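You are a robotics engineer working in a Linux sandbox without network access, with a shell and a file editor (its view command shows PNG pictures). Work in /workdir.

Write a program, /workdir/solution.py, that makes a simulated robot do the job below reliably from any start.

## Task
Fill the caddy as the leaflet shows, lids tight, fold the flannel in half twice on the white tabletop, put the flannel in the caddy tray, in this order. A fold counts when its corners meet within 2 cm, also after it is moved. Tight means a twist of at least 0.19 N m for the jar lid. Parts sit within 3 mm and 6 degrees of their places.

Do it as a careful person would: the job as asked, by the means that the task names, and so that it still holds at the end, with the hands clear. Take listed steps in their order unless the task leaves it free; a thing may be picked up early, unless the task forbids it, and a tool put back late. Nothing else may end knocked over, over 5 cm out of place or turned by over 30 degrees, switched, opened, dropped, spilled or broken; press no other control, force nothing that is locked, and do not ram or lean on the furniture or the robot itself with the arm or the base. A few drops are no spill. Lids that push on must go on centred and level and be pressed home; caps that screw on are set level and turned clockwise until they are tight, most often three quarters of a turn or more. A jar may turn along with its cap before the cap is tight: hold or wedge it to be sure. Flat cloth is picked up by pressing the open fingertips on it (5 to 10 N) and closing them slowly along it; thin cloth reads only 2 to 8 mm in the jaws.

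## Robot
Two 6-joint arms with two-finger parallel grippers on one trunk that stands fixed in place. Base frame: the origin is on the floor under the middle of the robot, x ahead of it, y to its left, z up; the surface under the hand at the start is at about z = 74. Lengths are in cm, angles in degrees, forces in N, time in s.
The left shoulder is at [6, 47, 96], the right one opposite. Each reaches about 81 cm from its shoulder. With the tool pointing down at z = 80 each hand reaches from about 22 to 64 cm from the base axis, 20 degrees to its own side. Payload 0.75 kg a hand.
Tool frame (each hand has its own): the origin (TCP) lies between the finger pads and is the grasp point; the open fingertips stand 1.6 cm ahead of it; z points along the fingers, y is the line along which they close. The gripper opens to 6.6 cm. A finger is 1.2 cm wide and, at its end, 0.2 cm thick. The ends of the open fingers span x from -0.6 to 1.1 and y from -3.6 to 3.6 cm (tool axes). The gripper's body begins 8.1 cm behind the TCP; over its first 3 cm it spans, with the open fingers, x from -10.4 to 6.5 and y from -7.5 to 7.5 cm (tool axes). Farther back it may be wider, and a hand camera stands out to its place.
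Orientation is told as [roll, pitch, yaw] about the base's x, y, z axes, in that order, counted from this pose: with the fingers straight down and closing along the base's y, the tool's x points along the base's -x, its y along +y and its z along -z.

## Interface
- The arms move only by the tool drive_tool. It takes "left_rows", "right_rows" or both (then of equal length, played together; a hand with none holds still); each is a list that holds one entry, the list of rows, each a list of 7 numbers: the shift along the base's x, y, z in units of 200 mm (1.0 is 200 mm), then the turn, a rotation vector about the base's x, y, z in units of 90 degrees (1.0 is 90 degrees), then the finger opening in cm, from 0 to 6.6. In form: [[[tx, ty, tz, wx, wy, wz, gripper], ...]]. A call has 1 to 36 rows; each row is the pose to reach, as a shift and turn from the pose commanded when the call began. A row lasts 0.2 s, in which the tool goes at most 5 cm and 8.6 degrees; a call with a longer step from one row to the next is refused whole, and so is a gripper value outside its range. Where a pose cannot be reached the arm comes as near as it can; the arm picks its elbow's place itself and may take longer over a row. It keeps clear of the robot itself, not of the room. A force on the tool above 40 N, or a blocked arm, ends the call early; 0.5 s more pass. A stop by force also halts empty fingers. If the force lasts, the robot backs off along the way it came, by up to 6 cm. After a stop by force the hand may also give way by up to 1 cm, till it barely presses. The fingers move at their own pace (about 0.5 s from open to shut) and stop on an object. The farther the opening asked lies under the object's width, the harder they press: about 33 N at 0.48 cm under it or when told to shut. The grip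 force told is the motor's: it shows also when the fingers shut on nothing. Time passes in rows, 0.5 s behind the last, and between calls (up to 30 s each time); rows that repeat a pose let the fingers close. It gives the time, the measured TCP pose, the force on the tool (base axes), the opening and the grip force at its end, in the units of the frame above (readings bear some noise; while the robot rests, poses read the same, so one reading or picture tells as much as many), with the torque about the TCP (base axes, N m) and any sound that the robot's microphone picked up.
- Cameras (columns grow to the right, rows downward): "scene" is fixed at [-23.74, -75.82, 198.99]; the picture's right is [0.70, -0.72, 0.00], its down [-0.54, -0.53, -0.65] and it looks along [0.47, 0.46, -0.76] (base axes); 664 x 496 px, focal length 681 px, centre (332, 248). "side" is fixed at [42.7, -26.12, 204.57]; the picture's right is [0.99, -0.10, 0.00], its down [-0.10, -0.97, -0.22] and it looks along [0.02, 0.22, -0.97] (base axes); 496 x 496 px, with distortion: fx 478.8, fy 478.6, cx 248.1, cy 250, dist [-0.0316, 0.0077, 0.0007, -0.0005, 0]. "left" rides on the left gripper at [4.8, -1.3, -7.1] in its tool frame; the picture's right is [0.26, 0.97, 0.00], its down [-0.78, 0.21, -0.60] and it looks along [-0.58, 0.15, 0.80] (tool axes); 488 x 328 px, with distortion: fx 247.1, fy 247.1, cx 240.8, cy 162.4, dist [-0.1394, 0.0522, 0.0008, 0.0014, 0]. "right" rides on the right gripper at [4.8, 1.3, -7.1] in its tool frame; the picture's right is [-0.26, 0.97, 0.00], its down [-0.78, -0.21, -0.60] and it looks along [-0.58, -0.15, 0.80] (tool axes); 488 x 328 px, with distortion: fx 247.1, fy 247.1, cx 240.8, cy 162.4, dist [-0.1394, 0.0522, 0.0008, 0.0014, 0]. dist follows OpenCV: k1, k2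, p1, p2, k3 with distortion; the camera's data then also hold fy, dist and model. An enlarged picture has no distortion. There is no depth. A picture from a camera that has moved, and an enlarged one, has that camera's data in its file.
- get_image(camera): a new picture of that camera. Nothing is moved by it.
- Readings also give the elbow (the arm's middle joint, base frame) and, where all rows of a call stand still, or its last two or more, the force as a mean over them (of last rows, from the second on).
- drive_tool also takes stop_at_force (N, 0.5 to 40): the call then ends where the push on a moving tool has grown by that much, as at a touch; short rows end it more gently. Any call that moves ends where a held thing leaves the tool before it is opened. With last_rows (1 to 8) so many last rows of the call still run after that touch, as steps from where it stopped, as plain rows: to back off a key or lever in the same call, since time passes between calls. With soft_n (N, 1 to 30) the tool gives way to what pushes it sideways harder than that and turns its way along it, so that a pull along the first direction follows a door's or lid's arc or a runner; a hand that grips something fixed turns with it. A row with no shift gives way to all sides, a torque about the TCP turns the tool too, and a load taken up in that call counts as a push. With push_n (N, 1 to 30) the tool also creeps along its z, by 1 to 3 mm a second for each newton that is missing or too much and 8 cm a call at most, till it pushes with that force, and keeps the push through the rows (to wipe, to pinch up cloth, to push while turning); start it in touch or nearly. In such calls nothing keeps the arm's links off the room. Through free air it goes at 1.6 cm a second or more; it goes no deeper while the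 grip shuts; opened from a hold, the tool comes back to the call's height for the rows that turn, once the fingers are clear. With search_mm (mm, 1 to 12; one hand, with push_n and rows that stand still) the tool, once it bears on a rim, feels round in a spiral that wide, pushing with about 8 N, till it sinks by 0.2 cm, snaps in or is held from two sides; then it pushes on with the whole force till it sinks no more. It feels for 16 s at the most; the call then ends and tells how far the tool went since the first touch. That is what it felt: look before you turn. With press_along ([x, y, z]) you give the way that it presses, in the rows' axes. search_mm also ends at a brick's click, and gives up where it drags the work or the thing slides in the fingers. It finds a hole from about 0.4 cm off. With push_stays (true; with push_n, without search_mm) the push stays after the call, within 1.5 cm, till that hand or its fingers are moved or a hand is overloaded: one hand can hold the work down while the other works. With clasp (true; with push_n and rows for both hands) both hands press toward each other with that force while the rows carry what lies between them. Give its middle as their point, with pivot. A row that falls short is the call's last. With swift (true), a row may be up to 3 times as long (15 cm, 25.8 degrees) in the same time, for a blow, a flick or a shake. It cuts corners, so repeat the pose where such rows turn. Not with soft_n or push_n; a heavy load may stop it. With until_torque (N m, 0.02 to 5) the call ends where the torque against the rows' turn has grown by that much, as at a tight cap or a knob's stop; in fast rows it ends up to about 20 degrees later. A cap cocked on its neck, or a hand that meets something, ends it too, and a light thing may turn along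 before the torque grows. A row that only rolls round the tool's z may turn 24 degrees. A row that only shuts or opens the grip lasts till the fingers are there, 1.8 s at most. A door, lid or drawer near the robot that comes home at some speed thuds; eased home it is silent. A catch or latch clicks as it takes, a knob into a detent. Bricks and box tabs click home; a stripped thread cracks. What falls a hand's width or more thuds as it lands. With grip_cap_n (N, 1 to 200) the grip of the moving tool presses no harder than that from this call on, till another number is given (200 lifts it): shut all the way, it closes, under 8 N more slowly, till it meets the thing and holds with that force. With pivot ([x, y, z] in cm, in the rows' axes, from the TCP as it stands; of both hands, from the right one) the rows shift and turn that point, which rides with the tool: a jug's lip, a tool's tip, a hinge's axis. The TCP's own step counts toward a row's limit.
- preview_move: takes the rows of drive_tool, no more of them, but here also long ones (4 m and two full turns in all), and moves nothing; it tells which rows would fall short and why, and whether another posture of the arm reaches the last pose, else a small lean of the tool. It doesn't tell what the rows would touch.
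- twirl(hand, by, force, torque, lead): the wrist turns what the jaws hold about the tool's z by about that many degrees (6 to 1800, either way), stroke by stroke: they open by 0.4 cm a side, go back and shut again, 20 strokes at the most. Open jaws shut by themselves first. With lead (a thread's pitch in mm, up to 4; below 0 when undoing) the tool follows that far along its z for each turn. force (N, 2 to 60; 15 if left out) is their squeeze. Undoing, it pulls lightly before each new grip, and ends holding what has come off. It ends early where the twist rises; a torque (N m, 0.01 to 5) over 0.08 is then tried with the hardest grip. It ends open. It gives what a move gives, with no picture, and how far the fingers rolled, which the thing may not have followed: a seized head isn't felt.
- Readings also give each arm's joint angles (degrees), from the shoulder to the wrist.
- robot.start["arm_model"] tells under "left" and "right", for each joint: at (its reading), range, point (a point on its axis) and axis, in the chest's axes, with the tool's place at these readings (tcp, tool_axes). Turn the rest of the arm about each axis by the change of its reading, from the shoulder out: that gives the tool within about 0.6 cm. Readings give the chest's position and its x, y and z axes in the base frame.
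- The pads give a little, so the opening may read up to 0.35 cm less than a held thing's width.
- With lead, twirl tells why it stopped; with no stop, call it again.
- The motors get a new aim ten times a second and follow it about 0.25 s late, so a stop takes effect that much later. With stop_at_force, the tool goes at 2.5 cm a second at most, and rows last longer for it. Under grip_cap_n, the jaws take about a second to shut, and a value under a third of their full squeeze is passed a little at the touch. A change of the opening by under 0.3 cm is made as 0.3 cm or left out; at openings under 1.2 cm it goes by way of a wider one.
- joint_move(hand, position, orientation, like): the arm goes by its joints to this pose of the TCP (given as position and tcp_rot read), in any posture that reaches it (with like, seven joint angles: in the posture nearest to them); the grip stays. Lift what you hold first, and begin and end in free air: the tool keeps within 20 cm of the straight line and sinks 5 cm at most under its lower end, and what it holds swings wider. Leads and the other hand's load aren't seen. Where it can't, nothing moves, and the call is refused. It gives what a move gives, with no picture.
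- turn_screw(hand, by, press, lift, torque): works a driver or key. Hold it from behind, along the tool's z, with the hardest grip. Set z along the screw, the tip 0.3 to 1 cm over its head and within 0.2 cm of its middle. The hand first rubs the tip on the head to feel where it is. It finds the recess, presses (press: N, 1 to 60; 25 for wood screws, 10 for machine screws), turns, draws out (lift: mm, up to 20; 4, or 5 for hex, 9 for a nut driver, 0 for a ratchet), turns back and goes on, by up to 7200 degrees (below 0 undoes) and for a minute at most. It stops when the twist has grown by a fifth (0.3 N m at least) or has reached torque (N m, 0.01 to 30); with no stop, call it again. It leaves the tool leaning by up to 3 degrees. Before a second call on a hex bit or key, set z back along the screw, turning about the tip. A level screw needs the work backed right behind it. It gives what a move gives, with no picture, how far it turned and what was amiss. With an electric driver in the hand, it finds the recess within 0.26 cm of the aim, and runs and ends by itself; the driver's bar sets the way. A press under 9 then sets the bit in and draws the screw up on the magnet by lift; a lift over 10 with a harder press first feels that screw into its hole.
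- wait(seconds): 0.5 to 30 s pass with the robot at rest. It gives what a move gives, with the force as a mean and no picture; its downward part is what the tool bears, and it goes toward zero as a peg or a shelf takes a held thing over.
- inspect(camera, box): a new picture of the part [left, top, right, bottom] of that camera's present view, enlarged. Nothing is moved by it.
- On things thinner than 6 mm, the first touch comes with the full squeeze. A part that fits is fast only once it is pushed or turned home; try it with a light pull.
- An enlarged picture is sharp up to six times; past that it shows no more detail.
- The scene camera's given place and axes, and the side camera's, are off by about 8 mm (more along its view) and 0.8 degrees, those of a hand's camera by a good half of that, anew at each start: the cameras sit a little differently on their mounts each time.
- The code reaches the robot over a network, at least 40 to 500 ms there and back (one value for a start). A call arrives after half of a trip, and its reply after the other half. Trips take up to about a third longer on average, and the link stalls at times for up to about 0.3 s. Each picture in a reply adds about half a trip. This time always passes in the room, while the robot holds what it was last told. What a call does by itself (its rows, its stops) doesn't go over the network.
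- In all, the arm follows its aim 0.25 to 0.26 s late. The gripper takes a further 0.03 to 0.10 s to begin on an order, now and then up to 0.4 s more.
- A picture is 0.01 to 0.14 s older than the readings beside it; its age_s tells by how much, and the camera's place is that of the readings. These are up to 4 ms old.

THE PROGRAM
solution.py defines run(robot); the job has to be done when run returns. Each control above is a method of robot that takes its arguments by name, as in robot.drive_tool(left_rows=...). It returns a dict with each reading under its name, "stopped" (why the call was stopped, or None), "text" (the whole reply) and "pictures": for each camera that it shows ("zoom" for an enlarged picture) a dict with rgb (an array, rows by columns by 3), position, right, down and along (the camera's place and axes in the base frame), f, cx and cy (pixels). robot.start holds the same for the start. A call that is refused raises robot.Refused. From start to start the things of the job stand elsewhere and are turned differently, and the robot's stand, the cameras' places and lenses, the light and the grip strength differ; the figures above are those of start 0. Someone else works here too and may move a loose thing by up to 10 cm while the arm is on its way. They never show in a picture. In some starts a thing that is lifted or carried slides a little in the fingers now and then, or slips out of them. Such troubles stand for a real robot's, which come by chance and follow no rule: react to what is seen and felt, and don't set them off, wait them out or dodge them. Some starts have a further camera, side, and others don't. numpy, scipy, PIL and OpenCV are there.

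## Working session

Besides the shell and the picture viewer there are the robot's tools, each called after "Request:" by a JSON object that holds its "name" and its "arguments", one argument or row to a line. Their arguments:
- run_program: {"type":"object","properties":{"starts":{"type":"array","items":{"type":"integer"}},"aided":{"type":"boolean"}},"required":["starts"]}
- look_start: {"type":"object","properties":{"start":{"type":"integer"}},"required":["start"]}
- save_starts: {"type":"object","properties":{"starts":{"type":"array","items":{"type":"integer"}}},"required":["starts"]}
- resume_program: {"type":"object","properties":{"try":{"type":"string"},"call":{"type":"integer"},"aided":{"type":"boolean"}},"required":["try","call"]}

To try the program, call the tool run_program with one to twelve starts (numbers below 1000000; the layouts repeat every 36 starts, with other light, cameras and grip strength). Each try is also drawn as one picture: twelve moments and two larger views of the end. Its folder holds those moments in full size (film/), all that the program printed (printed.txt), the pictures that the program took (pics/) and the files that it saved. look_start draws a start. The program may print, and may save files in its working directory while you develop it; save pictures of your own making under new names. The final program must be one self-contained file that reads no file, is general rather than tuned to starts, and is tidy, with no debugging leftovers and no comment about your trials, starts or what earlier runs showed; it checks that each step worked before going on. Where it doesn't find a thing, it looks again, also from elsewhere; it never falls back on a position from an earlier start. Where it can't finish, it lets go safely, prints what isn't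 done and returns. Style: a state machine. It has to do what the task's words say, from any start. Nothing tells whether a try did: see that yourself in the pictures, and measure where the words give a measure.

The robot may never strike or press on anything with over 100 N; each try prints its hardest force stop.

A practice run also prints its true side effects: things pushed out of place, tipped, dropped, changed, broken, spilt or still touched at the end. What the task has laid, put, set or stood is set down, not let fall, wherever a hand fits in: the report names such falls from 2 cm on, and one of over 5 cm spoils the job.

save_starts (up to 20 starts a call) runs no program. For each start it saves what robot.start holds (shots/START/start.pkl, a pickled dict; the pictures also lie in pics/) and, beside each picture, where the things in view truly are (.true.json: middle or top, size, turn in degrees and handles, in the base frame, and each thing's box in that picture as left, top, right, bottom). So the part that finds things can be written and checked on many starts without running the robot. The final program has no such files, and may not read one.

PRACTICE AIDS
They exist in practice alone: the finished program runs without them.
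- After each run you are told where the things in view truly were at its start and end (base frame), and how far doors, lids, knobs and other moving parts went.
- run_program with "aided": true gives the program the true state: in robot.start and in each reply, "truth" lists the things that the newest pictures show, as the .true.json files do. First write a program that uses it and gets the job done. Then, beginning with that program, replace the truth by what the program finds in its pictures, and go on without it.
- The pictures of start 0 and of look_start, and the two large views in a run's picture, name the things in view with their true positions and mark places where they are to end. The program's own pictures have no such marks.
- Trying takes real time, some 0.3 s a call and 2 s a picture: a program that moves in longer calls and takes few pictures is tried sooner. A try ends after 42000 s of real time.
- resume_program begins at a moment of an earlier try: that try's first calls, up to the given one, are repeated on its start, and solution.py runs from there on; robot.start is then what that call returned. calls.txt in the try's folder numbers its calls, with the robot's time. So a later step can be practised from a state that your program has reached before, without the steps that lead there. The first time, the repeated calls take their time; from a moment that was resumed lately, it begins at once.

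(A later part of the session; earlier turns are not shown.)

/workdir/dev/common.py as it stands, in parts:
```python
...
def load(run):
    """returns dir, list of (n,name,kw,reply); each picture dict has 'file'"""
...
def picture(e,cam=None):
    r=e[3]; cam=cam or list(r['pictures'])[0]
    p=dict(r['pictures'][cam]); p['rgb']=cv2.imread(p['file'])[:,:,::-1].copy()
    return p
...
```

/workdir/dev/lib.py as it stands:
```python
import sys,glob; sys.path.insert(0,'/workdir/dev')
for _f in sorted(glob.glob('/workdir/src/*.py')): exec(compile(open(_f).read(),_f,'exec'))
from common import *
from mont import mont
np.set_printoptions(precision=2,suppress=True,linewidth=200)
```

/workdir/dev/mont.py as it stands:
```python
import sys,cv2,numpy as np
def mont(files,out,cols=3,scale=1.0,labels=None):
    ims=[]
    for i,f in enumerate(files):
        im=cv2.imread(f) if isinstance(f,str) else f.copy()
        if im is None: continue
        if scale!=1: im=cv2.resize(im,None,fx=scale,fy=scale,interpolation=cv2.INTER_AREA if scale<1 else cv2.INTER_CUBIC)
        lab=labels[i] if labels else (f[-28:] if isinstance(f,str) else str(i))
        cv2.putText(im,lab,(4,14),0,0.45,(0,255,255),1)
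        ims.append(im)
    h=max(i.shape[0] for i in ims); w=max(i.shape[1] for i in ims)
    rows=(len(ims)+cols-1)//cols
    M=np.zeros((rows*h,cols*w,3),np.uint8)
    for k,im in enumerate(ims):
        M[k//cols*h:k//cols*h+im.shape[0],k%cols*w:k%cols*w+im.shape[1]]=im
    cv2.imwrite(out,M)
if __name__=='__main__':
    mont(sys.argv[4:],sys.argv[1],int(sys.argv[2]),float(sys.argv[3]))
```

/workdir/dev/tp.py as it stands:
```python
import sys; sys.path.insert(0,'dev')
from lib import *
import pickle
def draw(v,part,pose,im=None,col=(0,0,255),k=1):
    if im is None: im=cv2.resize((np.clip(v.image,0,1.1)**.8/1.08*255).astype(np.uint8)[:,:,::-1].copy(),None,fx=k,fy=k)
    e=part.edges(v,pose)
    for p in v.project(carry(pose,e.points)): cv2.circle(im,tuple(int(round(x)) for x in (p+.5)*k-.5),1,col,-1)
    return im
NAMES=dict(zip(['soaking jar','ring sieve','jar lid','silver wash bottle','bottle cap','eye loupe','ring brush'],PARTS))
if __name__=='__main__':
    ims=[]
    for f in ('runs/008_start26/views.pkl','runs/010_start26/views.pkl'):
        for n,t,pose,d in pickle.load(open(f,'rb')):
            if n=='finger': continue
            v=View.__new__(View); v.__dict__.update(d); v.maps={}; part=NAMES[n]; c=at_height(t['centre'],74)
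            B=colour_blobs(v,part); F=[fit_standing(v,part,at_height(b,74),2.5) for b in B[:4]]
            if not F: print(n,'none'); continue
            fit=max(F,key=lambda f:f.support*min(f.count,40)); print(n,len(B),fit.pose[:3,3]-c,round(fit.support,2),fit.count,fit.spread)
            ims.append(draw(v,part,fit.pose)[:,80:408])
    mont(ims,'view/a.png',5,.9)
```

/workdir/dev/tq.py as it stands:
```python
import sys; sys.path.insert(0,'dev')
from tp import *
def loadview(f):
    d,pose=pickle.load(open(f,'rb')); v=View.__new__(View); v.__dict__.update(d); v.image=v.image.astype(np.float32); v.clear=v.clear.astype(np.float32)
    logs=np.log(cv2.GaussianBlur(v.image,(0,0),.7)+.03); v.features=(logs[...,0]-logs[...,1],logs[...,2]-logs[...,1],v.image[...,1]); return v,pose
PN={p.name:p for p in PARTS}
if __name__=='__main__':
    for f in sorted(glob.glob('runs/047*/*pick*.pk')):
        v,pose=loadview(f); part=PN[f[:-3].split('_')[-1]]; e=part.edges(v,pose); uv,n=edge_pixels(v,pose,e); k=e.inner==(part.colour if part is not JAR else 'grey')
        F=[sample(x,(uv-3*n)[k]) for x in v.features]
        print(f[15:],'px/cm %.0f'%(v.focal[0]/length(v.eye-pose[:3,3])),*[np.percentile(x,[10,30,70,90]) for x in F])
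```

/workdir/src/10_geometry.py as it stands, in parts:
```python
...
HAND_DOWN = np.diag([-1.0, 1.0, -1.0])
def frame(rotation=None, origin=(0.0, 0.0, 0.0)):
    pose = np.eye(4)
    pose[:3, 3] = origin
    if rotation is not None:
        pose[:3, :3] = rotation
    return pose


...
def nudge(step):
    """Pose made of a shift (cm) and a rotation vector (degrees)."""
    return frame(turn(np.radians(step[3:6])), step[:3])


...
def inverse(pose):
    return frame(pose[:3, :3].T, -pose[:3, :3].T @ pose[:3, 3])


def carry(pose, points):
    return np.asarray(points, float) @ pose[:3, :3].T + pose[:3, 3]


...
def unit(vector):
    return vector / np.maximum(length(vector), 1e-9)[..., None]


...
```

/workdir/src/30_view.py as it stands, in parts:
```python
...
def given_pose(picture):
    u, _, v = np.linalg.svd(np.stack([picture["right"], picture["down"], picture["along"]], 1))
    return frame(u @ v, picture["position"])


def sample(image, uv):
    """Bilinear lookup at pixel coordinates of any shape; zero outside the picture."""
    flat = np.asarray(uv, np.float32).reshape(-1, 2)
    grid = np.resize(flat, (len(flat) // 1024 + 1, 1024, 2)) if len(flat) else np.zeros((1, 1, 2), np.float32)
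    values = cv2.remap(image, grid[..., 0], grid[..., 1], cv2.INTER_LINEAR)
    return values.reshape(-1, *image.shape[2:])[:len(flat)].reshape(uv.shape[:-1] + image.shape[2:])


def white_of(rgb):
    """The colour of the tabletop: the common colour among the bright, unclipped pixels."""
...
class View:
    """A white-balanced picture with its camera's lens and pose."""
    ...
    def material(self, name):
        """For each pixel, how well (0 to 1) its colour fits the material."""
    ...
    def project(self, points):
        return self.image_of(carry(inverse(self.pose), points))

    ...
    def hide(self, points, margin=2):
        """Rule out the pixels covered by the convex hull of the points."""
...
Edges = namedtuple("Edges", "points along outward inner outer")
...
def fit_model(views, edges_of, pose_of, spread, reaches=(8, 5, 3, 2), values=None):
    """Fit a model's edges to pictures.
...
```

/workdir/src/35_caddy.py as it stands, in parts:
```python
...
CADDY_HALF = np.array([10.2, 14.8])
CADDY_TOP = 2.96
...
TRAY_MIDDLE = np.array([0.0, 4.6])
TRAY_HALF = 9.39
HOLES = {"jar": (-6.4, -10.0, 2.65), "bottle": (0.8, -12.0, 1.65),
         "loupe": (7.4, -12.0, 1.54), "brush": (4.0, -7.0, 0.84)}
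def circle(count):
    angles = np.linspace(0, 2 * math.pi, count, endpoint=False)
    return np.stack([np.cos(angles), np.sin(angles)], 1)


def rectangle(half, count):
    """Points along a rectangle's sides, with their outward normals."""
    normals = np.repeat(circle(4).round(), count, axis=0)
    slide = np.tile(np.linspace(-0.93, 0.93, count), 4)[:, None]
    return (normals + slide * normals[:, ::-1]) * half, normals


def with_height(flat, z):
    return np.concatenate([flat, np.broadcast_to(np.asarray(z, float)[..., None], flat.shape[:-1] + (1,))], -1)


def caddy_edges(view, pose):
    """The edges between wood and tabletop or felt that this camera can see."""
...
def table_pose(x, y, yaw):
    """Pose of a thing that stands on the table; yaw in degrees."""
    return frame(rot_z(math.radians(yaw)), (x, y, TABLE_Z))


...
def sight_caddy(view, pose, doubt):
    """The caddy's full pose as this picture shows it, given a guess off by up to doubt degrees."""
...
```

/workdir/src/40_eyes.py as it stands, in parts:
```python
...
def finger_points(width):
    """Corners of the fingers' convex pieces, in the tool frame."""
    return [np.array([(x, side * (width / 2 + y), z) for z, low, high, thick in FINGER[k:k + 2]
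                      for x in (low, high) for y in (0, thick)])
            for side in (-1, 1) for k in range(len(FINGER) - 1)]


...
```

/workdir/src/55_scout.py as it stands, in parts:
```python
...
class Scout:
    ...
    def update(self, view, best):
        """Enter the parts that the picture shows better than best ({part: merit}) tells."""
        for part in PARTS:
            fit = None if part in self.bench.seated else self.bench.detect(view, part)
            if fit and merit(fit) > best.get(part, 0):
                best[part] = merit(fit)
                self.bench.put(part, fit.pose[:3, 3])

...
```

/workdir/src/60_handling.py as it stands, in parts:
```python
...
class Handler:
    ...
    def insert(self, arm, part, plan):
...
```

```bash
cd /workdir; for s in 15 33; do echo == $s; grep -E '^(lid|turn|regrip)' runs/048_start$s/debug.txt | cut -c1-150; done
```

```text
== 15
lid 4 [0.06 0.   0.51] [-3.1 -0.2 13.4] [-0.06 -0.14  0.03] 1.6
lid 10 [0.03 0.01 0.47] [-11.5  -4.5  15.6] [ 0.11 -0.19  0.  ] 1.94
turn 16 20 None lag 0.48 tau -0.04 [-2.  -0.3  7.8] [-0.01  0.02  0.44] -154.0 151.0 94.0
turn 16 40 None lag 0.45 tau -0.02 [-2.8 -1.3  9.1] [0.03 0.02 0.42] -174.0 151.0 94.0
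turn 16 60 None lag 0.61 tau 0.01 [-2.  -1.2  7.2] [-0.03  0.02  0.4 ] 167.0 151.0 94.0
turn 16 80 None lag 0.42 tau 0.0 [-7.7 -3.5  7. ] [0.03 0.03 0.39] 147.0 151.0 94.0
turn 16 100 None lag 0.61 tau -0.07 [-6.7 -2.4  8. ] [-0.04  0.05  0.39] 128.0 150.0 94.0
turn 16 120 None lag 0.72 tau -0.05 [-8.8 -2.1  8.1] [0.05 0.04 0.37] 109.0 150.0 94.0
turn 16 140 None lag 0.58 tau -0.05 [-8.5 -2.4  8.8] [-0.06  0.06  0.35] 89.0 150.0 94.0
turn 16 160 None lag 0.81 tau -0.03 [-11.4  -4.   11. ] [0.08 0.02 0.36] 70.0 150.0 94.0
regrip 5.5
turn 16 180 None lag 1.14 tau -0.06 [ 2.2 -0.1 14.4] [0.13 0.04 0.06] 49.0 147.0 94.0
turn 16 200 None lag 1.38 tau -0.02 [-3.1 -0.7 12.6] [ 0.16 -0.09  0.05] 30.0 147.0 94.0
turn 16 220 None lag 1.33 tau -0.1 [ 2.   0.9 15.4] [0.1  0.   0.06] 12.0 146.0 94.0
turn 16 240 None lag 1.48 tau -0.09 [-2.  -1.3 16.1] [ 0.08 -0.14  0.05] -7.0 146.0 94.0
turn 16 260 None lag 1.72 tau -0.11 [-0.6  0.  14.6] [ 0.06 -0.06  0.01] -26.0 146.0 94.0
turn 16 280 None lag 1.7 tau -0.1 [-1.2 -0.1 14.7] [-0.02 -0.12 -0.02] -44.0 146.0 94.0
turn 16 300 None lag 1.18 tau 0.0 [-1.   0.8 15.2] [-0.02 -0.04 -0.03] -63.0 146.0 94.0
turn 16 320 None lag 1.37 tau -0.09 [-4.6 -0.1 15. ] [-0.07 -0.05 -0.09] -82.0 146.0 94.0
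turn 16 340 None lag 0.84 tau -0.02 [-3.2  0.3 16.4] [-0.06 -0.   -0.11] -101.0 146.0 94.0
turn 16 360 None lag 0.29 tau 0.01 [-6.2 -0.5 14.3] [-0.07  0.02 -0.14] -121.0 146.0 94.0
turn 16 380 None lag -0.11 tau -0.01 [-8.3 -0.7 12.2] [-0.08  0.03 -0.17] -140.0 146.0 94.0
turn 16 400 None lag -0.44 tau 0.01 [-8.1 -1.4 12.9] [-0.02  0.08 -0.18] -160.0 146.0 94.0
turn 16 420 None lag 0.04 tau -0.06 [-10.3  -1.3  12.9] [-0.07  0.09 -0.21] 180.0 146.0 94.0
turn 16 440 None lag 0.2 tau -0.11 [-10.6  -1.4  12.8] [ 0.05  0.12 -0.23] 160.0 146.0 94.0
turn 16 460 None lag 0.39 tau -0.09 [-11.9  -2.1  12.9] [-0.01  0.14 -0.27] 140.0 146.0 94.0
turn 16 480 None lag 0.25 tau -0.1 [-12.   -2.2  13.4] [ 0.12  0.09 -0.26] 120.0 146.0 94.0
turn 16 500 None lag 0.93 tau -0.08 [-11.6  -2.1  11.8] [ 0.04  0.13 -0.29] 101.0 146.0 94.0
regrip 5.43
turn 16 520 None lag 1.82 tau -0.12 [ 0.2  0.  18.5] [ 0.52 -0.37 -0.31] 121.0 -175.0 93.0
turn 16 540 None lag 2.51 tau -0.18 [-3.  -1.2 18.5] [ 0.4  -0.38 -0.39] 103.0 -176.0 93.0
turn 16 560 None lag 3.71 tau -0.37 [ 0.  -1.3 19.4] [ 0.34 -0.51 -0.57] 88.0 -179.0 93.0
turn 16 580 None lag 3.45 tau -0.22 [-1.4 -1.8 20.2] [ 0.25 -0.54 -0.75] 74.0 168.0 93.0
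turn 16 600 None lag 4.36 tau -0.33 [-8.9 -3.2 19.1] [ 0.09 -0.65 -1.05] 60.0 157.0 93.0
turn 16 620 None lag 3.35 tau -0.21 [-8.2 -2.5 12.7] [-0.09 -0.52 -1.72] 42.0 140.0 93.0
turn 16 640 None lag 3.78 tau -0.19 [-5.3 -0.9 17.4] [-0.15 -0.44 -2.23] 24.0 122.0 93.0
turn 16 660 None lag 3.13 tau -0.29 [-4.9 -1.  19.9] [-0.02 -0.26 -2.53] 8.0 106.0 94.0
turn 16 680 None lag 3.97 tau -0.38 [-14.5  -3.6  23.1] [-0.05 -0.14 -2.53] -8.0 90.0 94.0
== 33
lid 4 [0.01 0.03 0.54] [-8.6 -0.7 14.6] [0.08 0.47 0.02] 1.11
lid 10 [0.02 0.01 0.53] [-9.6 -1.3 16.7] [ 0.04 -0.25 -0.01] 0.79
turn 24 20 None lag 0.52 tau -0.02 [ 0.8  0.2 15.1] [0.01 0.01 0.49] 24.0 25.0 70.0
turn 24 40 None lag 0.77 tau -0.06 [-1.1 -0.5 16. ] [0.   0.05 0.5 ] 5.0 25.0 70.0
turn 24 60 None lag 0.52 tau 0.01 [ 7.   0.4 17.3] [0.01 0.08 0.45] -14.0 24.0 70.0
turn 24 80 None lag 0.43 tau 0.03 [ 3.   0.4 16.2] [0.06 0.09 0.45] -34.0 24.0 70.0
turn 24 100 None lag 0.62 tau 0.04 [ 0.3 -0.2 16.2] [0.05 0.11 0.42] -53.0 24.0 70.0
turn 24 120 None lag 0.55 tau 0.01 [ 5.7  0.9 16.8] [0.14 0.1  0.41] -73.0 23.0 70.0
turn 24 140 None lag 0.47 tau 0.03 [-1.9 -0.3 15.1] [0.09 0.1  0.39] -92.0 23.0 70.0
turn 24 160 None lag 0.41 tau -0.02 [-5.9 -1.4 12.5] [0.16 0.08 0.39] -111.0 22.0 70.0
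regrip 5.57
turn 24 180 None lag 0.29 tau -0.01 [-1.   0.3 15. ] [-0.19  0.06 -0.27] -133.0 17.0 70.0
turn 24 200 None lag 0.18 tau -0.0 [-6.9 -1.1 15.7] [-0.08  0.05 -0.29] -153.0 17.0 70.0
turn 24 220 None lag 0.92 tau -0.02 [-5.   0.  16.7] [-0.06  0.15 -0.33] -173.0 17.0 70.0
turn 24 240 None lag 1.05 tau -0.02 [-5.9 -0.2 15.3] [ 0.07  0.14 -0.33] 169.0 16.0 70.0
turn 24 260 None lag 1.23 tau -0.04 [ 1.1  1.3 16.5] [ 0.09  0.18 -0.34] 150.0 16.0 70.0
turn 24 280 None lag 1.07 tau 0.0 [-1.   0.7 14.9] [ 0.15  0.11 -0.36] 131.0 16.0 70.0
turn 24 300 None lag 1.44 tau 0.02 [-0.6 -0.9 15.9] [ 0.18  0.08 -0.38] 112.0 15.0 70.0
turn 24 320 None lag 1.61 tau 0.06 [ 4.7  1.1 14.4] [ 0.22 -0.   -0.37] 93.0 15.0 70.0
turn 24 340 None lag 1.17 tau 0.02 [ 5.4  1.1 16. ] [ 0.22 -0.05 -0.43] 74.0 15.0 70.0
turn 24 360 None lag 1.5 tau -0.02 [-0.7  1.  16.7] [ 0.24 -0.11 -0.44] 56.0 14.0 70.0
turn 24 380 None lag 1.39 tau 0.01 [ 0.8 -0.7 17.2] [ 0.18 -0.14 -0.46] 37.0 14.0 70.0
turn 24 400 None lag 1.43 tau -0.03 [ 1.9  0.7 17.4] [ 0.17 -0.14 -0.46] 19.0 13.0 70.0
turn 24 420 None lag 1.28 tau 0.01 [-2.9 -1.5 16.2] [ 0.09 -0.17 -0.51] 0.0 13.0 70.0
turn 24 440 None lag 0.91 tau -0.03 [-6.8 -1.  17.8] [ 0.06 -0.17 -0.52] -19.0 13.0 70.0
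turn 24 460 None lag 1.17 tau -0.03 [-10.9  -2.1  17.3] [-0.01 -0.18 -0.53] -38.0 13.0 70.0
turn 24 480 None lag 0.98 tau -0.11 [-6.4 -1.2 20.2] [ 0.   -0.13 -0.54] -56.0 12.0 70.0
turn 24 500 None lag 1.15 tau -0.06 [-15.   -1.7  20.5] [-0.1  -0.08 -0.55] -75.0 12.0 70.0
regrip 5.46
turn 24 520 None lag 1.35 tau -0.12 [ 0.6 -0.3 17.5] [ 0.23 -0.3  -1.13] -91.0 15.0 69.0
turn 24 540 None lag 1.54 tau -0.09 [-3.6 -1.1 19.5] [ 0.14 -0.3  -1.16] -110.0 15.0 69.0
turn 24 560 None lag 2.1 tau -0.11 [-11.6  -2.6  19.7] [ 0.16 -0.36 -1.16] -127.0 14.0 69.0
turn 24 580 None lag 2.54 tau -0.15 [-3.3 -1.1 22.5] [ 0.06 -0.33 -1.2 ] -145.0 6.0 69.0
turn 24 600 None lag 3.43 tau -0.3 [-13.6  -2.2  22.6] [-0.01 -0.4  -1.26] -162.0 -11.0 69.0
turn 24 620 None lag 3.91 tau -0.37 [-9.4 -2.1 22.5] [-0.08 -0.31 -1.26] -178.0 -25.0 69.0
turn 24 640 None lag 3.6 tau -0.22 [-3.3 -0.7 22. ] [-0.13 -0.36 -1.31] 165.0 -41.0 69.0
turn 24 660 None lag 3.95 tau -0.3 [-11.4  -0.6  22.6] [-0.14 -0.22 -1.32] 150.0 -56.0 69.0
turn 24 680 None lag 3.68 tau -0.25 [-5.4 -1.3 23.1] [-0.17 -0.21 -1.31] 133.0 -72.0 69.0
```

```bash
cd /workdir; for s in 15 33; do echo == $s; grep -vE '^(lid|turn|regrip|survey)' runs/048_start$s/debug.txt | awk '/TRUE jar lid/&&!f{f=1} f' | grep -v 'pick left' | cut -c1-150 | tail -48; done
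```

```text
== 15
enter 0.04 [0.09 0.05 0.69] [2.5 0.9 5.2]
down -0.14 [ 0.21  0.09 -0.14] [4.  1.8 8.1]
cap 12 [ 0.06  0.06 -0.04] [ 5.4  2.8 -0.9]
cap 20 [ 0.03  0.06 -0.04] [-2.1 -0.6  4.9]
cap 28 [ 0.03 -0.01 -0.12] [ 3.7  1.5 13.5]
TRUE bottle cap [  0.77 -11.98   9.5 ] {'yaw': 47.0, 'tilt': 0, 'foot_top_z': [82.5, 84.4]}
spot [26.4 -0.  74. ]
gripped 3.93 0.04 [ 0.   -0.01  0.03]
hold loupe 3.93 [ 0.1  -0.07 -0.09 -0.03 -0.53] [0.04 0.03 0.06 0.59 0.82] 0.6 29
hold loupe 3.93 [ 0.02 -0.02 -0.02 -0.16 -0.06] [0.04 0.02 0.06 0.55 0.6 ] 0.76 37
set_down 0.15 [-2.9  9.4  8.9]
pick right loupe [ 1.6   0.    1.16 -0.76] fit [0.   0.03 0.03] 0.75 47
gripped 3.83 0.14 [ 0.06 -0.06 -0.05]
hold loupe 3.83 [ 0.08  0.03 -0.06  0.04 -0.12] [0.03 0.03 0.04 0.61 0.62] 0.69 33
hold loupe 3.83 [ 0.03 -0.   -0.02 -0.   -0.02] [0.05 0.03 0.08 0.65 1.59] 0.51 25
caddy_view 4.0 0.83 155 [ 0.12 -0.02  0.17 -0.11  0.99  0.12] [0.06 0.04 0.09 0.56 0.42 0.22]
high [0.02 0.3  0.04] [-0.64 -0.23  0.28]
hold loupe 3.83 [-0.05 -0.02  0.02 -0.    0.55] [0.04 0.03 0.06 0.65 1.03] 0.49 24
low [ 0.    0.04 -0.03  0.04 -0.02  0.03] [0.02 0.12 0.05 0.23 0.27 0.16] 0.74 86
aimed 0.02
enter -0.16 [ 0.01 -0.19  1.2 ] [-1.3 -1.3  3.6]
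down 0.07 [ 0.11 -0.14  0.07] [-2.8 -3.5 11.6]
TRUE eye loupe [  7.38 -12.04   3.  ] {'yaw': -50.0, 'tilt': 0, 'foot_top_z': [74.8, 79.2]}
spot [26.4 -0.  74. ]
gripped 1.46 0.05 [-0.07 -0.08 -0.18]
hold brush 1.46 [-0.05 -0.05 -0.11  0.22  0.3 ] [0.12 0.04 0.12 0.54 1.26] 0.96 26
hold brush 1.46 [-0.01 -0.    0.01  0.04  0.05] [0.12 0.04 0.12 0.55 1.29] 0.89 24
set_down -0.08 [-4.2  7.8  6.4]
pick right brush [1.72 0.   1.16 0.01] fit [ 0.15 -0.02 -0.06] 0.64 57
gripped 1.46 0.05 [ 0.05  0.11 -0.03]
hold brush 1.46 [ 0.01  0.01 -0.04 -0.04  0.21] [0.1  0.04 0.07 0.58 1.29] 0.97 30
hold brush 1.46 [ 0.02  0.01 -0.01 -0.02  0.13] [0.1  0.04 0.07 0.58 1.29] 0.97 30
caddy_view 4.0 0.75 101 [-0.05 -0.05 -0.03  0.41  0.36 -0.08] [0.07 0.03 0.21 0.8  2.28 0.35]
high [ 0.27 -0.11 -0.05] [-0.52 -0.13 -0.09]
hold brush 1.46 [ 0.02 -0.   -0.01  0.02 -0.1 ] [0.1  0.04 0.07 0.57 1.28] 0.97 30
low [ 0.14  0.02 -0.01  0.03 -0.03 -0.05] [0.02 0.02 0.05 0.26 0.28 0.14] 0.89 96
aimed 0.02
enter 0.75 [ 0.16 -0.    2.11] [-5.3 -4.3 15.5]
search None [ 0.37 -0.09  1.4 ] [-1.63  0.09 10.72]
down 0.18 [0.62 0.01 0.18] [-5.5 -5.3 15.1]
TRUE ring brush [ 5.03 -2.56  3.  ] {'yaw': -76.0, 'tilt': 109, 'foot_top_z': [74.5, 79.6]}
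TRUE soaking jar [-6.51 -9.97  3.6 ] {'yaw': 87.0, 'tilt': 0, 'foot_top_z': [74.8, 80.4]}
TRUE ring sieve [-6.61 -9.96  3.5 ] {'yaw': 121.0, 'tilt': 0, 'foot_top_z': [75.2, 79.9]}
TRUE jar lid [-6.51 -9.97  6.  ] {'yaw': -11.0, 'tilt': 0, 'foot_top_z': [79.3, 80.8]}
TRUE silver wash bottle [  0.77 -11.98   5.3 ] {'yaw': 94.0, 'tilt': 0, 'foot_top_z': [74.8, 83.8]}
TRUE bottle cap [  0.77 -11.98   9.5 ] {'yaw': 47.0, 'tilt': 0, 'foot_top_z': [82.5, 84.4]}
TRUE eye loupe [  7.38 -12.04   3.  ] {'yaw': -50.0, 'tilt': 0, 'foot_top_z': [74.8, 79.2]}
TRUE ring brush [ 5.03 -2.56  3.  ] {'yaw': -76.0, 'tilt': 109, 'foot_top_z': [74.5, 79.6]}
== 33
enter -0.05 [-0.03 -0.    0.6 ] [3.2 1.4 3.1]
down 0.22 [0.08 0.01 0.22] [-2.6 -1.2 12.4]
cap 12 [0.07 0.01 0.23] [-6.3 -2.2 11.8]
cap 20 [0.02 0.02 0.2 ] [ 3.3  0.2 15.1]
cap 28 [0.1  0.04 0.17] [-2.  -2.  21.7]
TRUE bottle cap [  0.85 -11.99   9.5 ] {'yaw': -88.0, 'tilt': 0, 'foot_top_z': [82.5, 84.4]}
spot [26.4 -0.  74. ]
gripped 3.91 0.18 [-0.07  0.11 -0.09]
hold loupe 3.91 [-0.01 -0.11  0.01  0.03 -0.5 ] [0.05 0.03 0.08 0.6  1.36] 0.54 26
hold loupe 3.91 [ 0.02 -0.03 -0.03 -0.09  0.09] [0.03 0.03 0.05 0.58 0.59] 0.67 33
set_down 0.31 [ 0.4 -2.  13.2]
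pick right loupe [ 1.56  0.    1.16 -1.24] fit [ 0.09 -0.06 -0.21] 0.73 43
gripped 3.91 0.03 [-0.04  0.15 -0.1 ]
hold loupe 3.91 [-0.01  0.01  0.05  0.19  0.07] [0.03 0.02 0.05 0.56 0.59] 0.69 37
hold loupe 3.91 [ 0.01 -0.02 -0.02  0.02  0.4 ] [0.06 0.02 0.08 0.62 1.46] 0.5 27
caddy_view 4.0 0.92 173 [-0.1   0.04  0.06 -0.06  0.14 -0.22] [0.06 0.03 0.09 0.46 0.43 0.21]
high [ 0.03 -0.02  0.03] [ 0.13 -0.2  -0.06]
hold loupe 3.91 [-0.03 -0.    0.02 -0.02  0.25] [0.03 0.02 0.05 0.53 0.53] 0.65 35
low [-0.02  0.01 -0.03 -0.07  0.05  0.02] [0.02 0.03 0.05 0.24 0.21 0.16] 0.88 105
aimed 0.06
enter 0.05 [-0.02 -0.08  1.41] [2.7 1.3 4. ]
down 0.07 [0.06 0.02 0.07] [ 9.8  3.5 12.3]
TRUE eye loupe [  7.37 -11.95   3.  ] {'yaw': 52.0, 'tilt': 0, 'foot_top_z': [74.8, 79.2]}
spot [26.4 -0.  74. ]
gripped 1.46 0.04 [-0.03 -0.09 -0.02]
hold brush 1.46 [-0.06 -0.06 -0.22  0.17  0.98] [0.11 0.04 0.09 0.59 1.33] 0.82 23
hold brush 1.46 [-0.   -0.01 -0.   -0.01  0.28] [0.1  0.04 0.09 0.59 1.3 ] 1.0 28
set_down 0.09 [-1.1  2.4  9.6]
pick right brush [ 1.68  0.    1.16 -0.45] fit [ 0.01 -0.09 -0.03] 0.69 59
gripped 1.46 0.05 [-0.   -0.06 -0.16]
hold brush 1.46 [ 0.06 -0.02  0.28  0.19 -0.58] [0.11 0.04 0.1  0.57 1.23] 0.97 29
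hold brush 1.46 [ 0.01  0.01 -0.    0.05  0.03] [0.11 0.04 0.1  0.56 1.22] 0.97 30
caddy_view 4.0 0.88 122 [-0.04 -0.1  -0.08  0.29  0.97 -0.18] [0.06 0.03 0.13 0.79 1.41 0.28]
high [ 0.24 -0.07 -0.15] [-0.81  0.27 -0.02]
hold brush 1.46 [ 0.    0.   -0.    0.06  0.01] [0.11 0.04 0.1  0.56 1.21] 0.94 29
low [ 0.14 -0.04  0.01 -0.03 -0.06 -0.05] [0.02 0.02 0.05 0.27 0.26 0.14] 0.91 107
aimed 0.02
enter 1.0 [ 0.39 -0.02  2.36] [ 1.4  0.1 17.6]
search None [ 0.41 -0.01  2.12] [ 1.79  1.35 10.76]
down 1.83 [ 1.34 -0.49  1.84] [-6.  -1.3 18.8]
TRUE ring brush [  3.4  -13.05   3.8 ] {'yaw': -109.0, 'tilt': 90, 'foot_top_z': [76.7, 78.9]}
TRUE soaking jar [ -6.38 -10.16   3.6 ] {'yaw': -72.0, 'tilt': 0, 'foot_top_z': [74.8, 80.4]}
TRUE ring sieve [ -6.42 -10.07   3.5 ] {'yaw': 158.0, 'tilt': 0, 'foot_top_z': [75.2, 79.9]}
TRUE jar lid [ -6.38 -10.16   6.  ] {'yaw': 134.0, 'tilt': 0, 'foot_top_z': [79.3, 80.8]}
TRUE silver wash bottle [  0.85 -11.99   5.3 ] {'yaw': 94.0, 'tilt': 0, 'foot_top_z': [74.8, 83.8]}
TRUE bottle cap [  0.85 -11.99   9.5 ] {'yaw': -111.0, 'tilt': 0, 'foot_top_z': [82.5, 84.4]}
TRUE eye loupe [  7.37 -11.95   3.  ] {'yaw': 52.0, 'tilt': 0, 'foot_top_z': [74.8, 79.2]}
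TRUE ring brush [  3.4  -13.05   3.8 ] {'yaw': -109.0, 'tilt': 90, 'foot_top_z': [76.7, 78.9]}
```

```bash
cd /workdir; ls runs/048_start15/*.jpg | tail -8; python3 dev/mont.py view/a.png 4 0.8 $(ls runs/048_start15/*.jpg | tail -6 | sed -n '1p;4,6p') $(ls runs/048_start33/*.jpg | tail -6| sed -n '1p;4,6p')
```

```text
runs/048_start15/056_hold_brush.jpg
runs/048_start15/057_hold_brush.jpg
runs/048_start15/058_pick_brush.jpg
runs/048_start15/059_hold_brush.jpg
runs/048_start15/060_hold_brush.jpg
runs/048_start15/061_hold_brush.jpg
runs/048_start15/062_caddy_.jpg
runs/048_start15/063_done_brush.jpg
```

View /workdir/view/a.png

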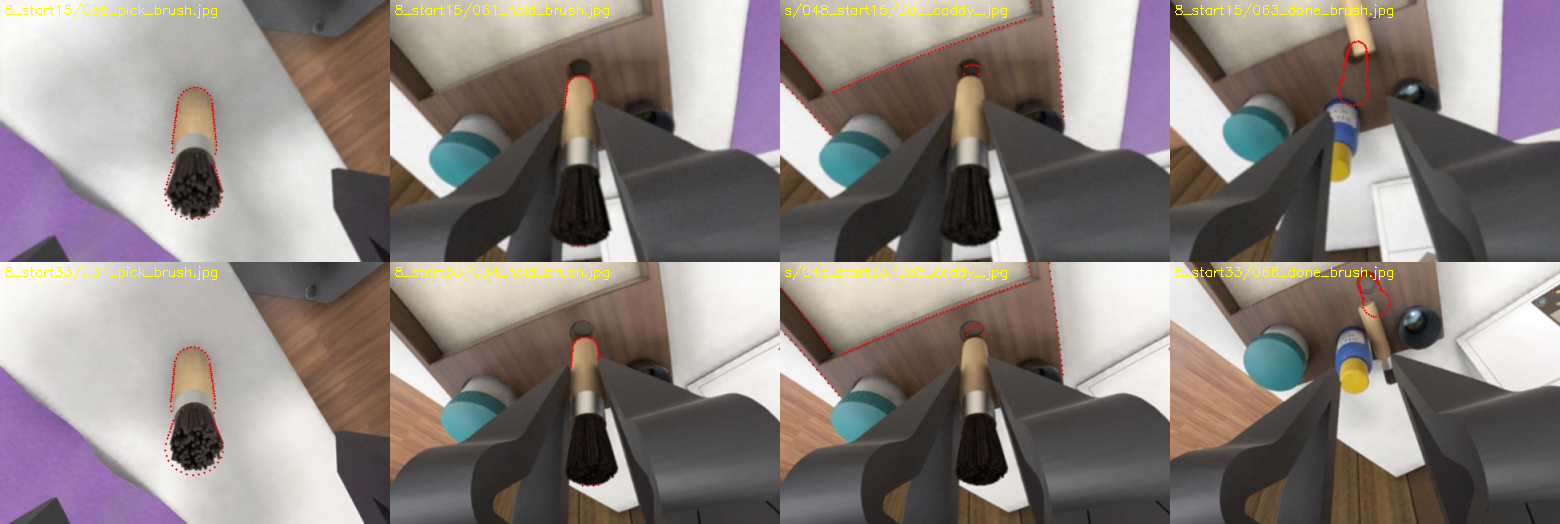

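```bash
cd /workdir; cat > dev/tq3.py <<'E'
import sys; sys.path.insert(0,'dev')
from tq import *
ims=[]
for f in sys.argv[1:]:
    v,pose=loadview(f); k=5
    im=cv2.resize((np.clip(v.image,0,1.1)**.6/1.06*255).astype(np.uint8)[:,:,::-1].copy(),None,fx=k,fy=k,interpolation=cv2.INTER_CUBIC)
    P=[with_height(np.array([x,y])+circle(40)*r,CADDY_TOP) for x,y,r in HOLES.values()]+[with_height(TRAY_MIDDLE+rectangle(TRAY_HALF,40)[0],CADDY_TOP),with_height(rectangle(CADDY_HALF,60)[0],CADDY_TOP)]
    for p in v.project(carry(pose,np.vstack(P))): cv2.circle(im,tuple(int(round(x)) for x in (p+.5)*k-.5),1,(0,255,0),-1)
    for p in v.project(carry(pose,caddy_edges(v,pose).points)): cv2.circle(im,tuple(int(round(x)) for x in (p+.5)*k-.5),2,(0,0,255),-1)
    ims.append(im[:700,300:1900])
cv2.imwrite('view/a.png',np.vstack(ims))
E
python3 dev/tq3.py runs/048_start15/062_caddy_.pk runs/048_start33/065_caddy_.pk
```

```text
(no output)
```

View /workdir/view/a.png

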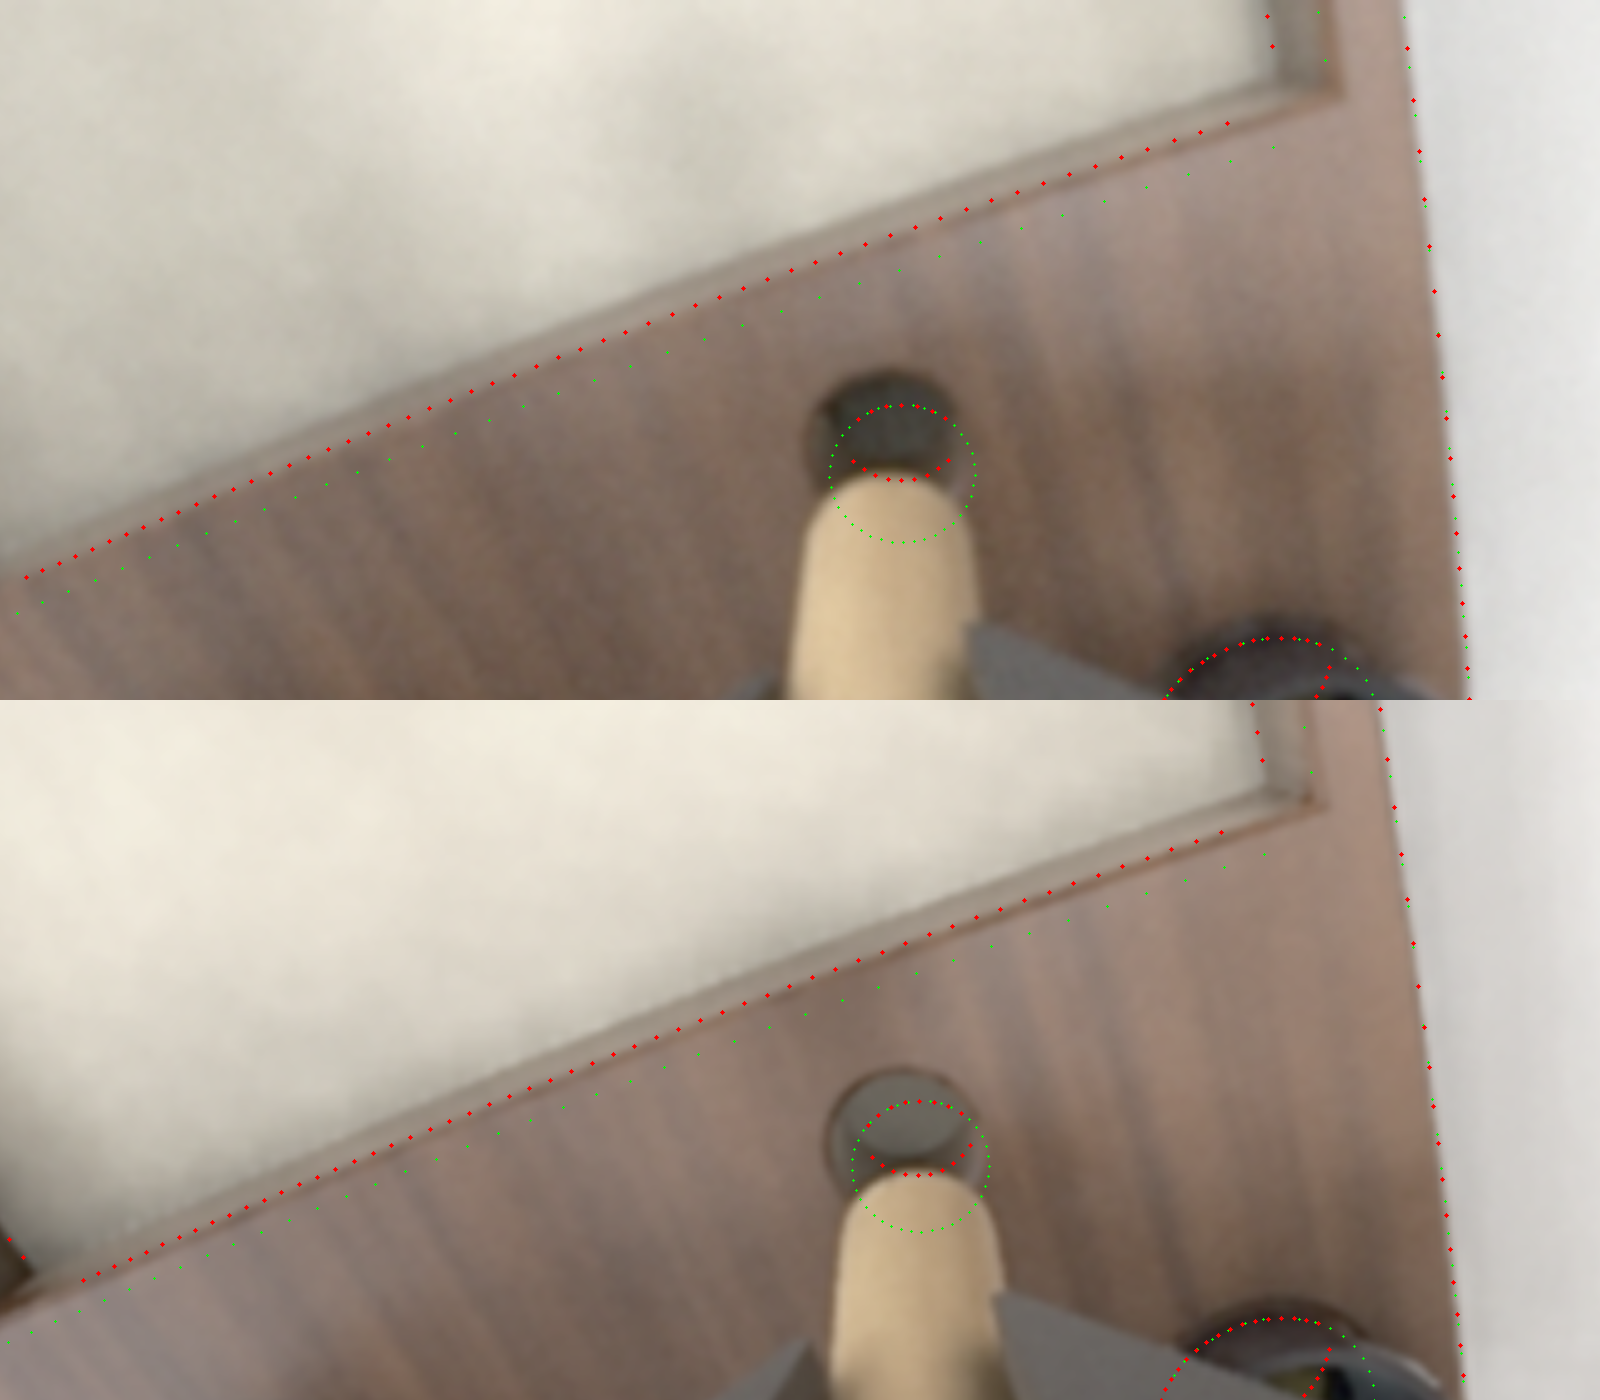

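```bash
cd /workdir
cat > dev/tq4.py <<'E'
import sys; sys.path.insert(0,'dev')
from tq import *
rows=[]
for f in sorted(glob.glob('runs/04[678]*/*caddy_.pk')):
    v,pose=loadview(f); eye=carry(inverse(pose),v.eye)
    rim,n=rectangle(TRAY_HALF,28); P=with_height(TRAY_MIDDLE+rim,1.9); n=with_height(-n,0.)
    s=unit(eye-P); ang=np.degrees(np.arcsin((s*n).sum(1))); uv=v.project(carry(pose,P)); ok=(sample(v.clear,uv)>.99)&(ang>3)
    rows.append(np.stack([ang,*[sample(x,uv) for x in v.features],sample(v.material('walnut'),uv),sample(v.material('light'),uv)],1)[ok])
R=np.vstack(rows)
for a in range(3,60,4):
    k=(R[:,0]>=a)&(R[:,0]<a+4)
    if k.sum(): print(a,k.sum(),np.percentile(R[k,1],[10,50,90]),np.percentile(R[k,3],[10,50,90]),R[k,4:].mean(0))
E
python3 dev/tq4.py; ls runs/048_start15/pics | head -3; ls runs/048_start15/pics | wc -l; cat dev/common.py
```

```text
7 56 [0.2  0.24 0.27] [0.27 0.31 0.37] [1.   0.03]
11 3 [0.12 0.14 0.14] [0.33 0.35 0.37] [0.38 0.91]
27 1 [0.23 0.23 0.23] [0.23 0.23 0.23] [1. 0.]
31 6 [0.21 0.22 0.24] [0.21 0.21 0.23] [1. 0.]
35 6 [0.27 0.28 0.28] [0.19 0.22 0.23] [1. 0.]
39 5 [0.26 0.26 0.27] [0.24 0.26 0.26] [1. 0.]
43 16 [0.23 0.24 0.27] [0.1  0.14 0.16] [0.95 0.  ]
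47 12 [0.26 0.28 0.29] [0.13 0.16 0.17] [1. 0.]
51 9 [0.22 0.24 0.27] [0.14 0.15 0.16] [1. 0.]
000_left.json
000_left.png
000_right.json
188
import json,glob,pickle,numpy as np,cv2
def truth(s):
    T={}
    for f in glob.glob(f'/workdir/shots/{s}/pics/*.true.json'):
        for t in json.load(open(f))['things']: T[t['name']]=t
    return T
def start(s): return pickle.load(open(f'/workdir/shots/{s}/start.pkl','rb'))

import os
def load(run):
    """returns dir, list of (n,name,kw,reply); each picture dict has 'file'"""
    d=sorted(glob.glob(f'/workdir/runs/{run}'))[0] if not str(run).startswith('/') else run
    L=[]
    with open(d+'/log.pkl','rb') as f:
        while True:
            try: L.append(pickle.load(f))
            except (EOFError,pickle.UnpicklingError): break
    files=sorted(glob.glob(d+'/pics/*.png'),key=lambda f:int(os.path.basename(f).split('_')[0]))
    by={}
    for f in files: by.setdefault(os.path.basename(f)[:-4].split('_')[1],[]).append(f)
    for e in L:
        for c,p in e[3].get('pictures',{}).items():
            if by.get(c): p['file']=by[c].pop(0)
    return d,L
def picture(e,cam=None):
    r=e[3]; cam=cam or list(r['pictures'])[0]
    p=dict(r['pictures'][cam]); p['rgb']=cv2.imread(p['file'])[:,:,::-1].copy()
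    return p
def truths(L):
    T={}
    for e in L:
        for t in e[3].get('truth') or []: T[t['name']]=t
    return T
```

```bash
cd /workdir; cat > dev/tq5.py <<'E'
import sys; sys.path.insert(0,'dev')
from lib import *
import pickle
out=[]
for run in sorted(glob.glob('runs/04[56]_*'))+sorted(glob.glob('runs/01[78]_*')):
    d,L=load('/workdir/'+run)
    if not L: continue
    white=None; n=0
    for e in L:
        for cam,p in e[3].get('pictures',{}).items():
            if e[1]=='start' and cam=='right': white=white_of(picture(e,'right')['rgb'])
        if e[1] in('inspect','get_image') and e[2].get('camera')=='right' and e[0]<45:
            T={t['name']:t for t in e[3].get('truth') or []}
            if 'caddy' not in T or 'file' not in list(e[3]['pictures'].values())[0]: continue
            p=picture(e); v=View(p,given_pose(p),white); c=T['caddy']; pose=table_pose(*c['centre'][:2],c['yaw'])
            hand=v.pose@inverse(given_pose(L[0][3]['pictures']['right']))@frame(Rotation.from_euler('xyz',L[0][3]['right_tcp_rot'],degrees=True).as_matrix()@HAND_DOWN,L[0][3]['right_position'])
            for f in finger_points(6.6): v.hide(carry(hand,f))
            fit=sight_caddy(v,pose,9)
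            if fit.support>.6 and fit.count>150: v.maps={}; dd=dict(vars(v)); out.append((run,dd,fit.pose)); n+=1
    print(run,n,end='; ')
pickle.dump(out,open('cache/cadviews.pk','wb')); print(len(out))
E
python3 dev/tq5.py
```

```text
runs/045_start15 7; runs/045_start17 8; runs/045_start2 8; runs/045_start20 8; runs/045_start22 7; runs/045_start25 8; runs/045_start33 0; runs/045_start4 8; runs/046_start2 1; runs/046_start33 1; runs/017_start105 0; runs/017_start141 0; runs/017_start177 0; runs/017_start213 0; runs/017_start33 0; runs/017_start69 0; runs/018_start105 0; runs/018_start141 0; runs/018_start177 0; runs/018_start213 0; runs/018_start33 0; runs/018_start69 0; 56
```

```bash
cd /workdir; cat > dev/tq6.py <<'E'
import sys; sys.path.insert(0,'dev')
from lib import *
import pickle
V=[]
for run,d,pose in pickle.load(open('cache/cadviews.pk','rb')):
    v=View.__new__(View); v.__dict__.update(d); V.append((v,pose))
def top_only(view,pose):
    e=caddy_edges(view,pose); k=e.points[:,2]>2; return Edges(*[x[k] for x in e])
rows=[]; res=[]; W=[]
for v,pose in V:
    fit=fit_model([v],top_only,lambda x:pose@nudge(x),[1,1,1,2,2,2],(4,3,2,2)); p=fit.pose; W.append((v,p))
    eye=carry(inverse(p),v.eye)
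    rim,n=rectangle(TRAY_HALF,40); P=with_height(TRAY_MIDDLE+rim,1.9); n3=with_height(-n,0.)
    s=unit(eye-P); ang=np.degrees(np.arcsin((s*n3).sum(1))); uv=v.project(carry(p,P)); ok=(sample(v.clear,uv)>.99)&(ang>3)
    rows.append(np.stack([ang,*[sample(x,uv) for x in v.features],sample(v.material('walnut'),uv),sample(v.material('light'),uv)],1)[ok])
    # height on the wall at which wood turns to light
    zs=np.arange(-.5,4.2,.05); Q=np.stack([with_height(TRAY_MIDDLE+rim,z) for z in zs],1); u=v.project(carry(p,Q)); w=sample(v.material('light'),u); g=sample(v.image[...,1],u)
    ok&=sample(v.clear,u).min(1)>.9
    res.append(np.stack([ang,zs[0]+.05*w.sum(1),zs[1:][(-np.diff(g,axis=1)).argmax(1)]-.025],1)[ok])
R=np.vstack(rows); Z=np.vstack(res)
for a in range(3,60,3):
    k=(R[:,0]>=a)&(R[:,0]<a+3); j=(Z[:,0]>=a)&(Z[:,0]<a+3)
    if j.sum(): print(a,k.sum(),np.percentile(R[k,1],[10,50,90]),np.percentile(R[k,3],[10,50,90]),R[k,4:].mean(0),np.percentile(Z[j,1],[10,50,90]),np.percentile(Z[j,2],[10,50,90]))
E
python3 dev/tq6.py
```

```text
3 299 [0.1  0.12 0.14] [0.28 0.37 0.44] [0.31 0.84] [1.98 2.87 3.55] [0.73 2.22 3.22]
6 264 [0.1  0.11 0.15] [0.25 0.4  0.54] [0.25 0.87] [1.13 3.08 3.7 ] [0.37 1.17 2.82]
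9 391 [0.11 0.12 0.14] [0.25 0.34 0.44] [0.29 0.83] [1.85 2.67 3.39] [0.42 0.92 1.62]
12 471 [0.12 0.13 0.17] [0.22 0.32 0.37] [0.46 0.68] [1.6  2.4  2.79] [0.57 0.97 1.37]
15 421 [0.13 0.15 0.18] [0.19 0.26 0.32] [0.61 0.35] [1.23 1.88 2.46] [0.72 0.97 1.22]
18 532 [0.14 0.16 0.18] [0.19 0.24 0.3 ] [0.75 0.21] [1.26 1.71 2.19] [0.82 0.97 1.17]
21 323 [0.17 0.19 0.21] [0.17 0.21 0.27] [0.95 0.04] [1.06 1.36 1.65] [0.82 0.97 1.12]
24 375 [0.18 0.2  0.22] [0.16 0.23 0.27] [0.98 0.02] [1.19 1.49 1.82] [0.87 0.97 1.17]
27 353 [0.19 0.23 0.26] [0.15 0.23 0.25] [0.98 0.02] [1.26 1.44 1.77] [0.87 0.97 1.12]
30 261 [0.21 0.25 0.28] [0.12 0.18 0.24] [0.98 0.  ] [1.16 1.43 1.68] [0.87 0.92 1.02]
33 296 [0.23 0.25 0.28] [0.14 0.17 0.22] [0.99 0.  ] [1.1  1.53 1.97] [0.87 0.97 1.07]
36 254 [0.22 0.27 0.29] [0.15 0.19 0.21] [0.96 0.01] [1.15 1.68 1.84] [0.87 0.97 1.07]
39 171 [0.23 0.27 0.3 ] [0.16 0.2  0.23] [0.95 0.03] [1.5  1.69 1.88] [0.87 0.97 1.07]
42 179 [0.24 0.27 0.3 ] [0.16 0.19 0.22] [0.99 0.  ] [1.64 1.77 1.99] [0.82 0.92 1.02]
45 158 [0.24 0.28 0.3 ] [0.17 0.2  0.23] [0.97 0.  ] [1.66 1.89 2.03] [0.87 0.92 1.02]
48 176 [0.25 0.28 0.3 ] [0.16 0.19 0.21] [0.99 0.  ] [1.77 1.92 2.06] [0.82 0.92 1.02]
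51 65 [0.26 0.28 0.3 ] [0.18 0.2  0.22] [1. 0.] [1.29 1.89 2.09] [0.87 0.92 1.02]
54 30 [0.26 0.29 0.31] [0.18 0.19 0.22] [1. 0.] [1.66 2.04 2.12] [0.87 0.92 1.02]
57 15 [0.27 0.29 0.3 ] [0.15 0.18 0.19] [1. 0.] [1.05 1.13 1.62] [0.87 0.97 1.02]
```

```bash
cd /workdir; python3 - <<'E'
import sys; sys.path.insert(0,'dev')
from common import *
import re
for run in ('048_start15','048_start33','047_start15'):
    d,L=load(run); keys=set()
    for e in L:
        r=e[3]; keys|=set(r)
        t=r.get('text','')
        m=[l for l in t.split('\n') if re.search('sound|click|thud|crack|heard',l,re.I)]
        if m: print(run,e[0],e[1],m,r.get('right_position'),r.get('right_contact_force'),r.get('right_grip_width'))
print(keys); print(L[-30][3]['text'][:1500])
E
```

```text
{'left_position', 't', 'right_moment', 'chest axes', 'left_grasp_force', '2.00 times; it has an f, cx and cy of its own', '2.53 times; it has an f, cx and cy of its own', 'text', 'left_mean force', 'chest position', 'left_moment', 'right_elbow', 'left_joint angles', '1.59 times; it has an f, cx and cy of its own', "right joints allow a turn about the tool's z of", 'right_mean force', 'left_contact_force', '1.74 times; it has an f, cx and cy of its own', 'left_grip_width', 'right_joint angles', '1.68 times; it has an f, cx and cy of its own', 'taken', 'right_grip_width', 'right_grasp_force', 'left_elbow', "left joints allow a turn about the tool's z of", 'pictures', '1.73 times; it has an f, cx and cy of its own', 'truth', '1.82 times; it has an f, cx and cy of its own', '2.83 times; it has an f, cx and cy of its own', 'right_contact_force', 'right_tcp_rot', '1.53 times; it has an f, cx and cy of its own', 'left_tcp_rot', 'arm_model', 'stopped', 'right_position'}
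t: 310.5
left_position: [30.79, 41.91, 102.45]
left_tcp_rot: [0.2, -2.7, -12.4]
left_contact_force: [0.0, -0.2, -0.6]
left_moment: [0.01, 0.01, -0.02]
left_grip_width: 6.6
left_grasp_force: 0.0
left_joint angles: [11.8, -21.4, 0.0, 118.5, -0.2, 80.2, -0.6]
left_elbow: [0.69, 48.1, 126.12]
right_position: [52.93, -25.54, 83.37]
right_tcp_rot: [-0.7, -0.4, 38.3]
right_contact_force: [-8.4, -5.2, -1.3]
right_moment: [0.21, -0.19, -0.03]
right_grip_width: 2.96
right_grasp_force: 29.0
right_joint angles: [24.8, 40.0, 0.0, 73.3, -0.7, 66.3, -13.2]
right_elbow: [27.59, -36.99, 115.2]
right joints allow a turn about the tool's z of: [180.0, -160.0]
chest position: [-0.0, 0.01, 96.01]
chest axes: [[1.0, 0.0, 0.0], [0.0, 1.0, 0.0], [0.0, 0.0, 1.0]]
```

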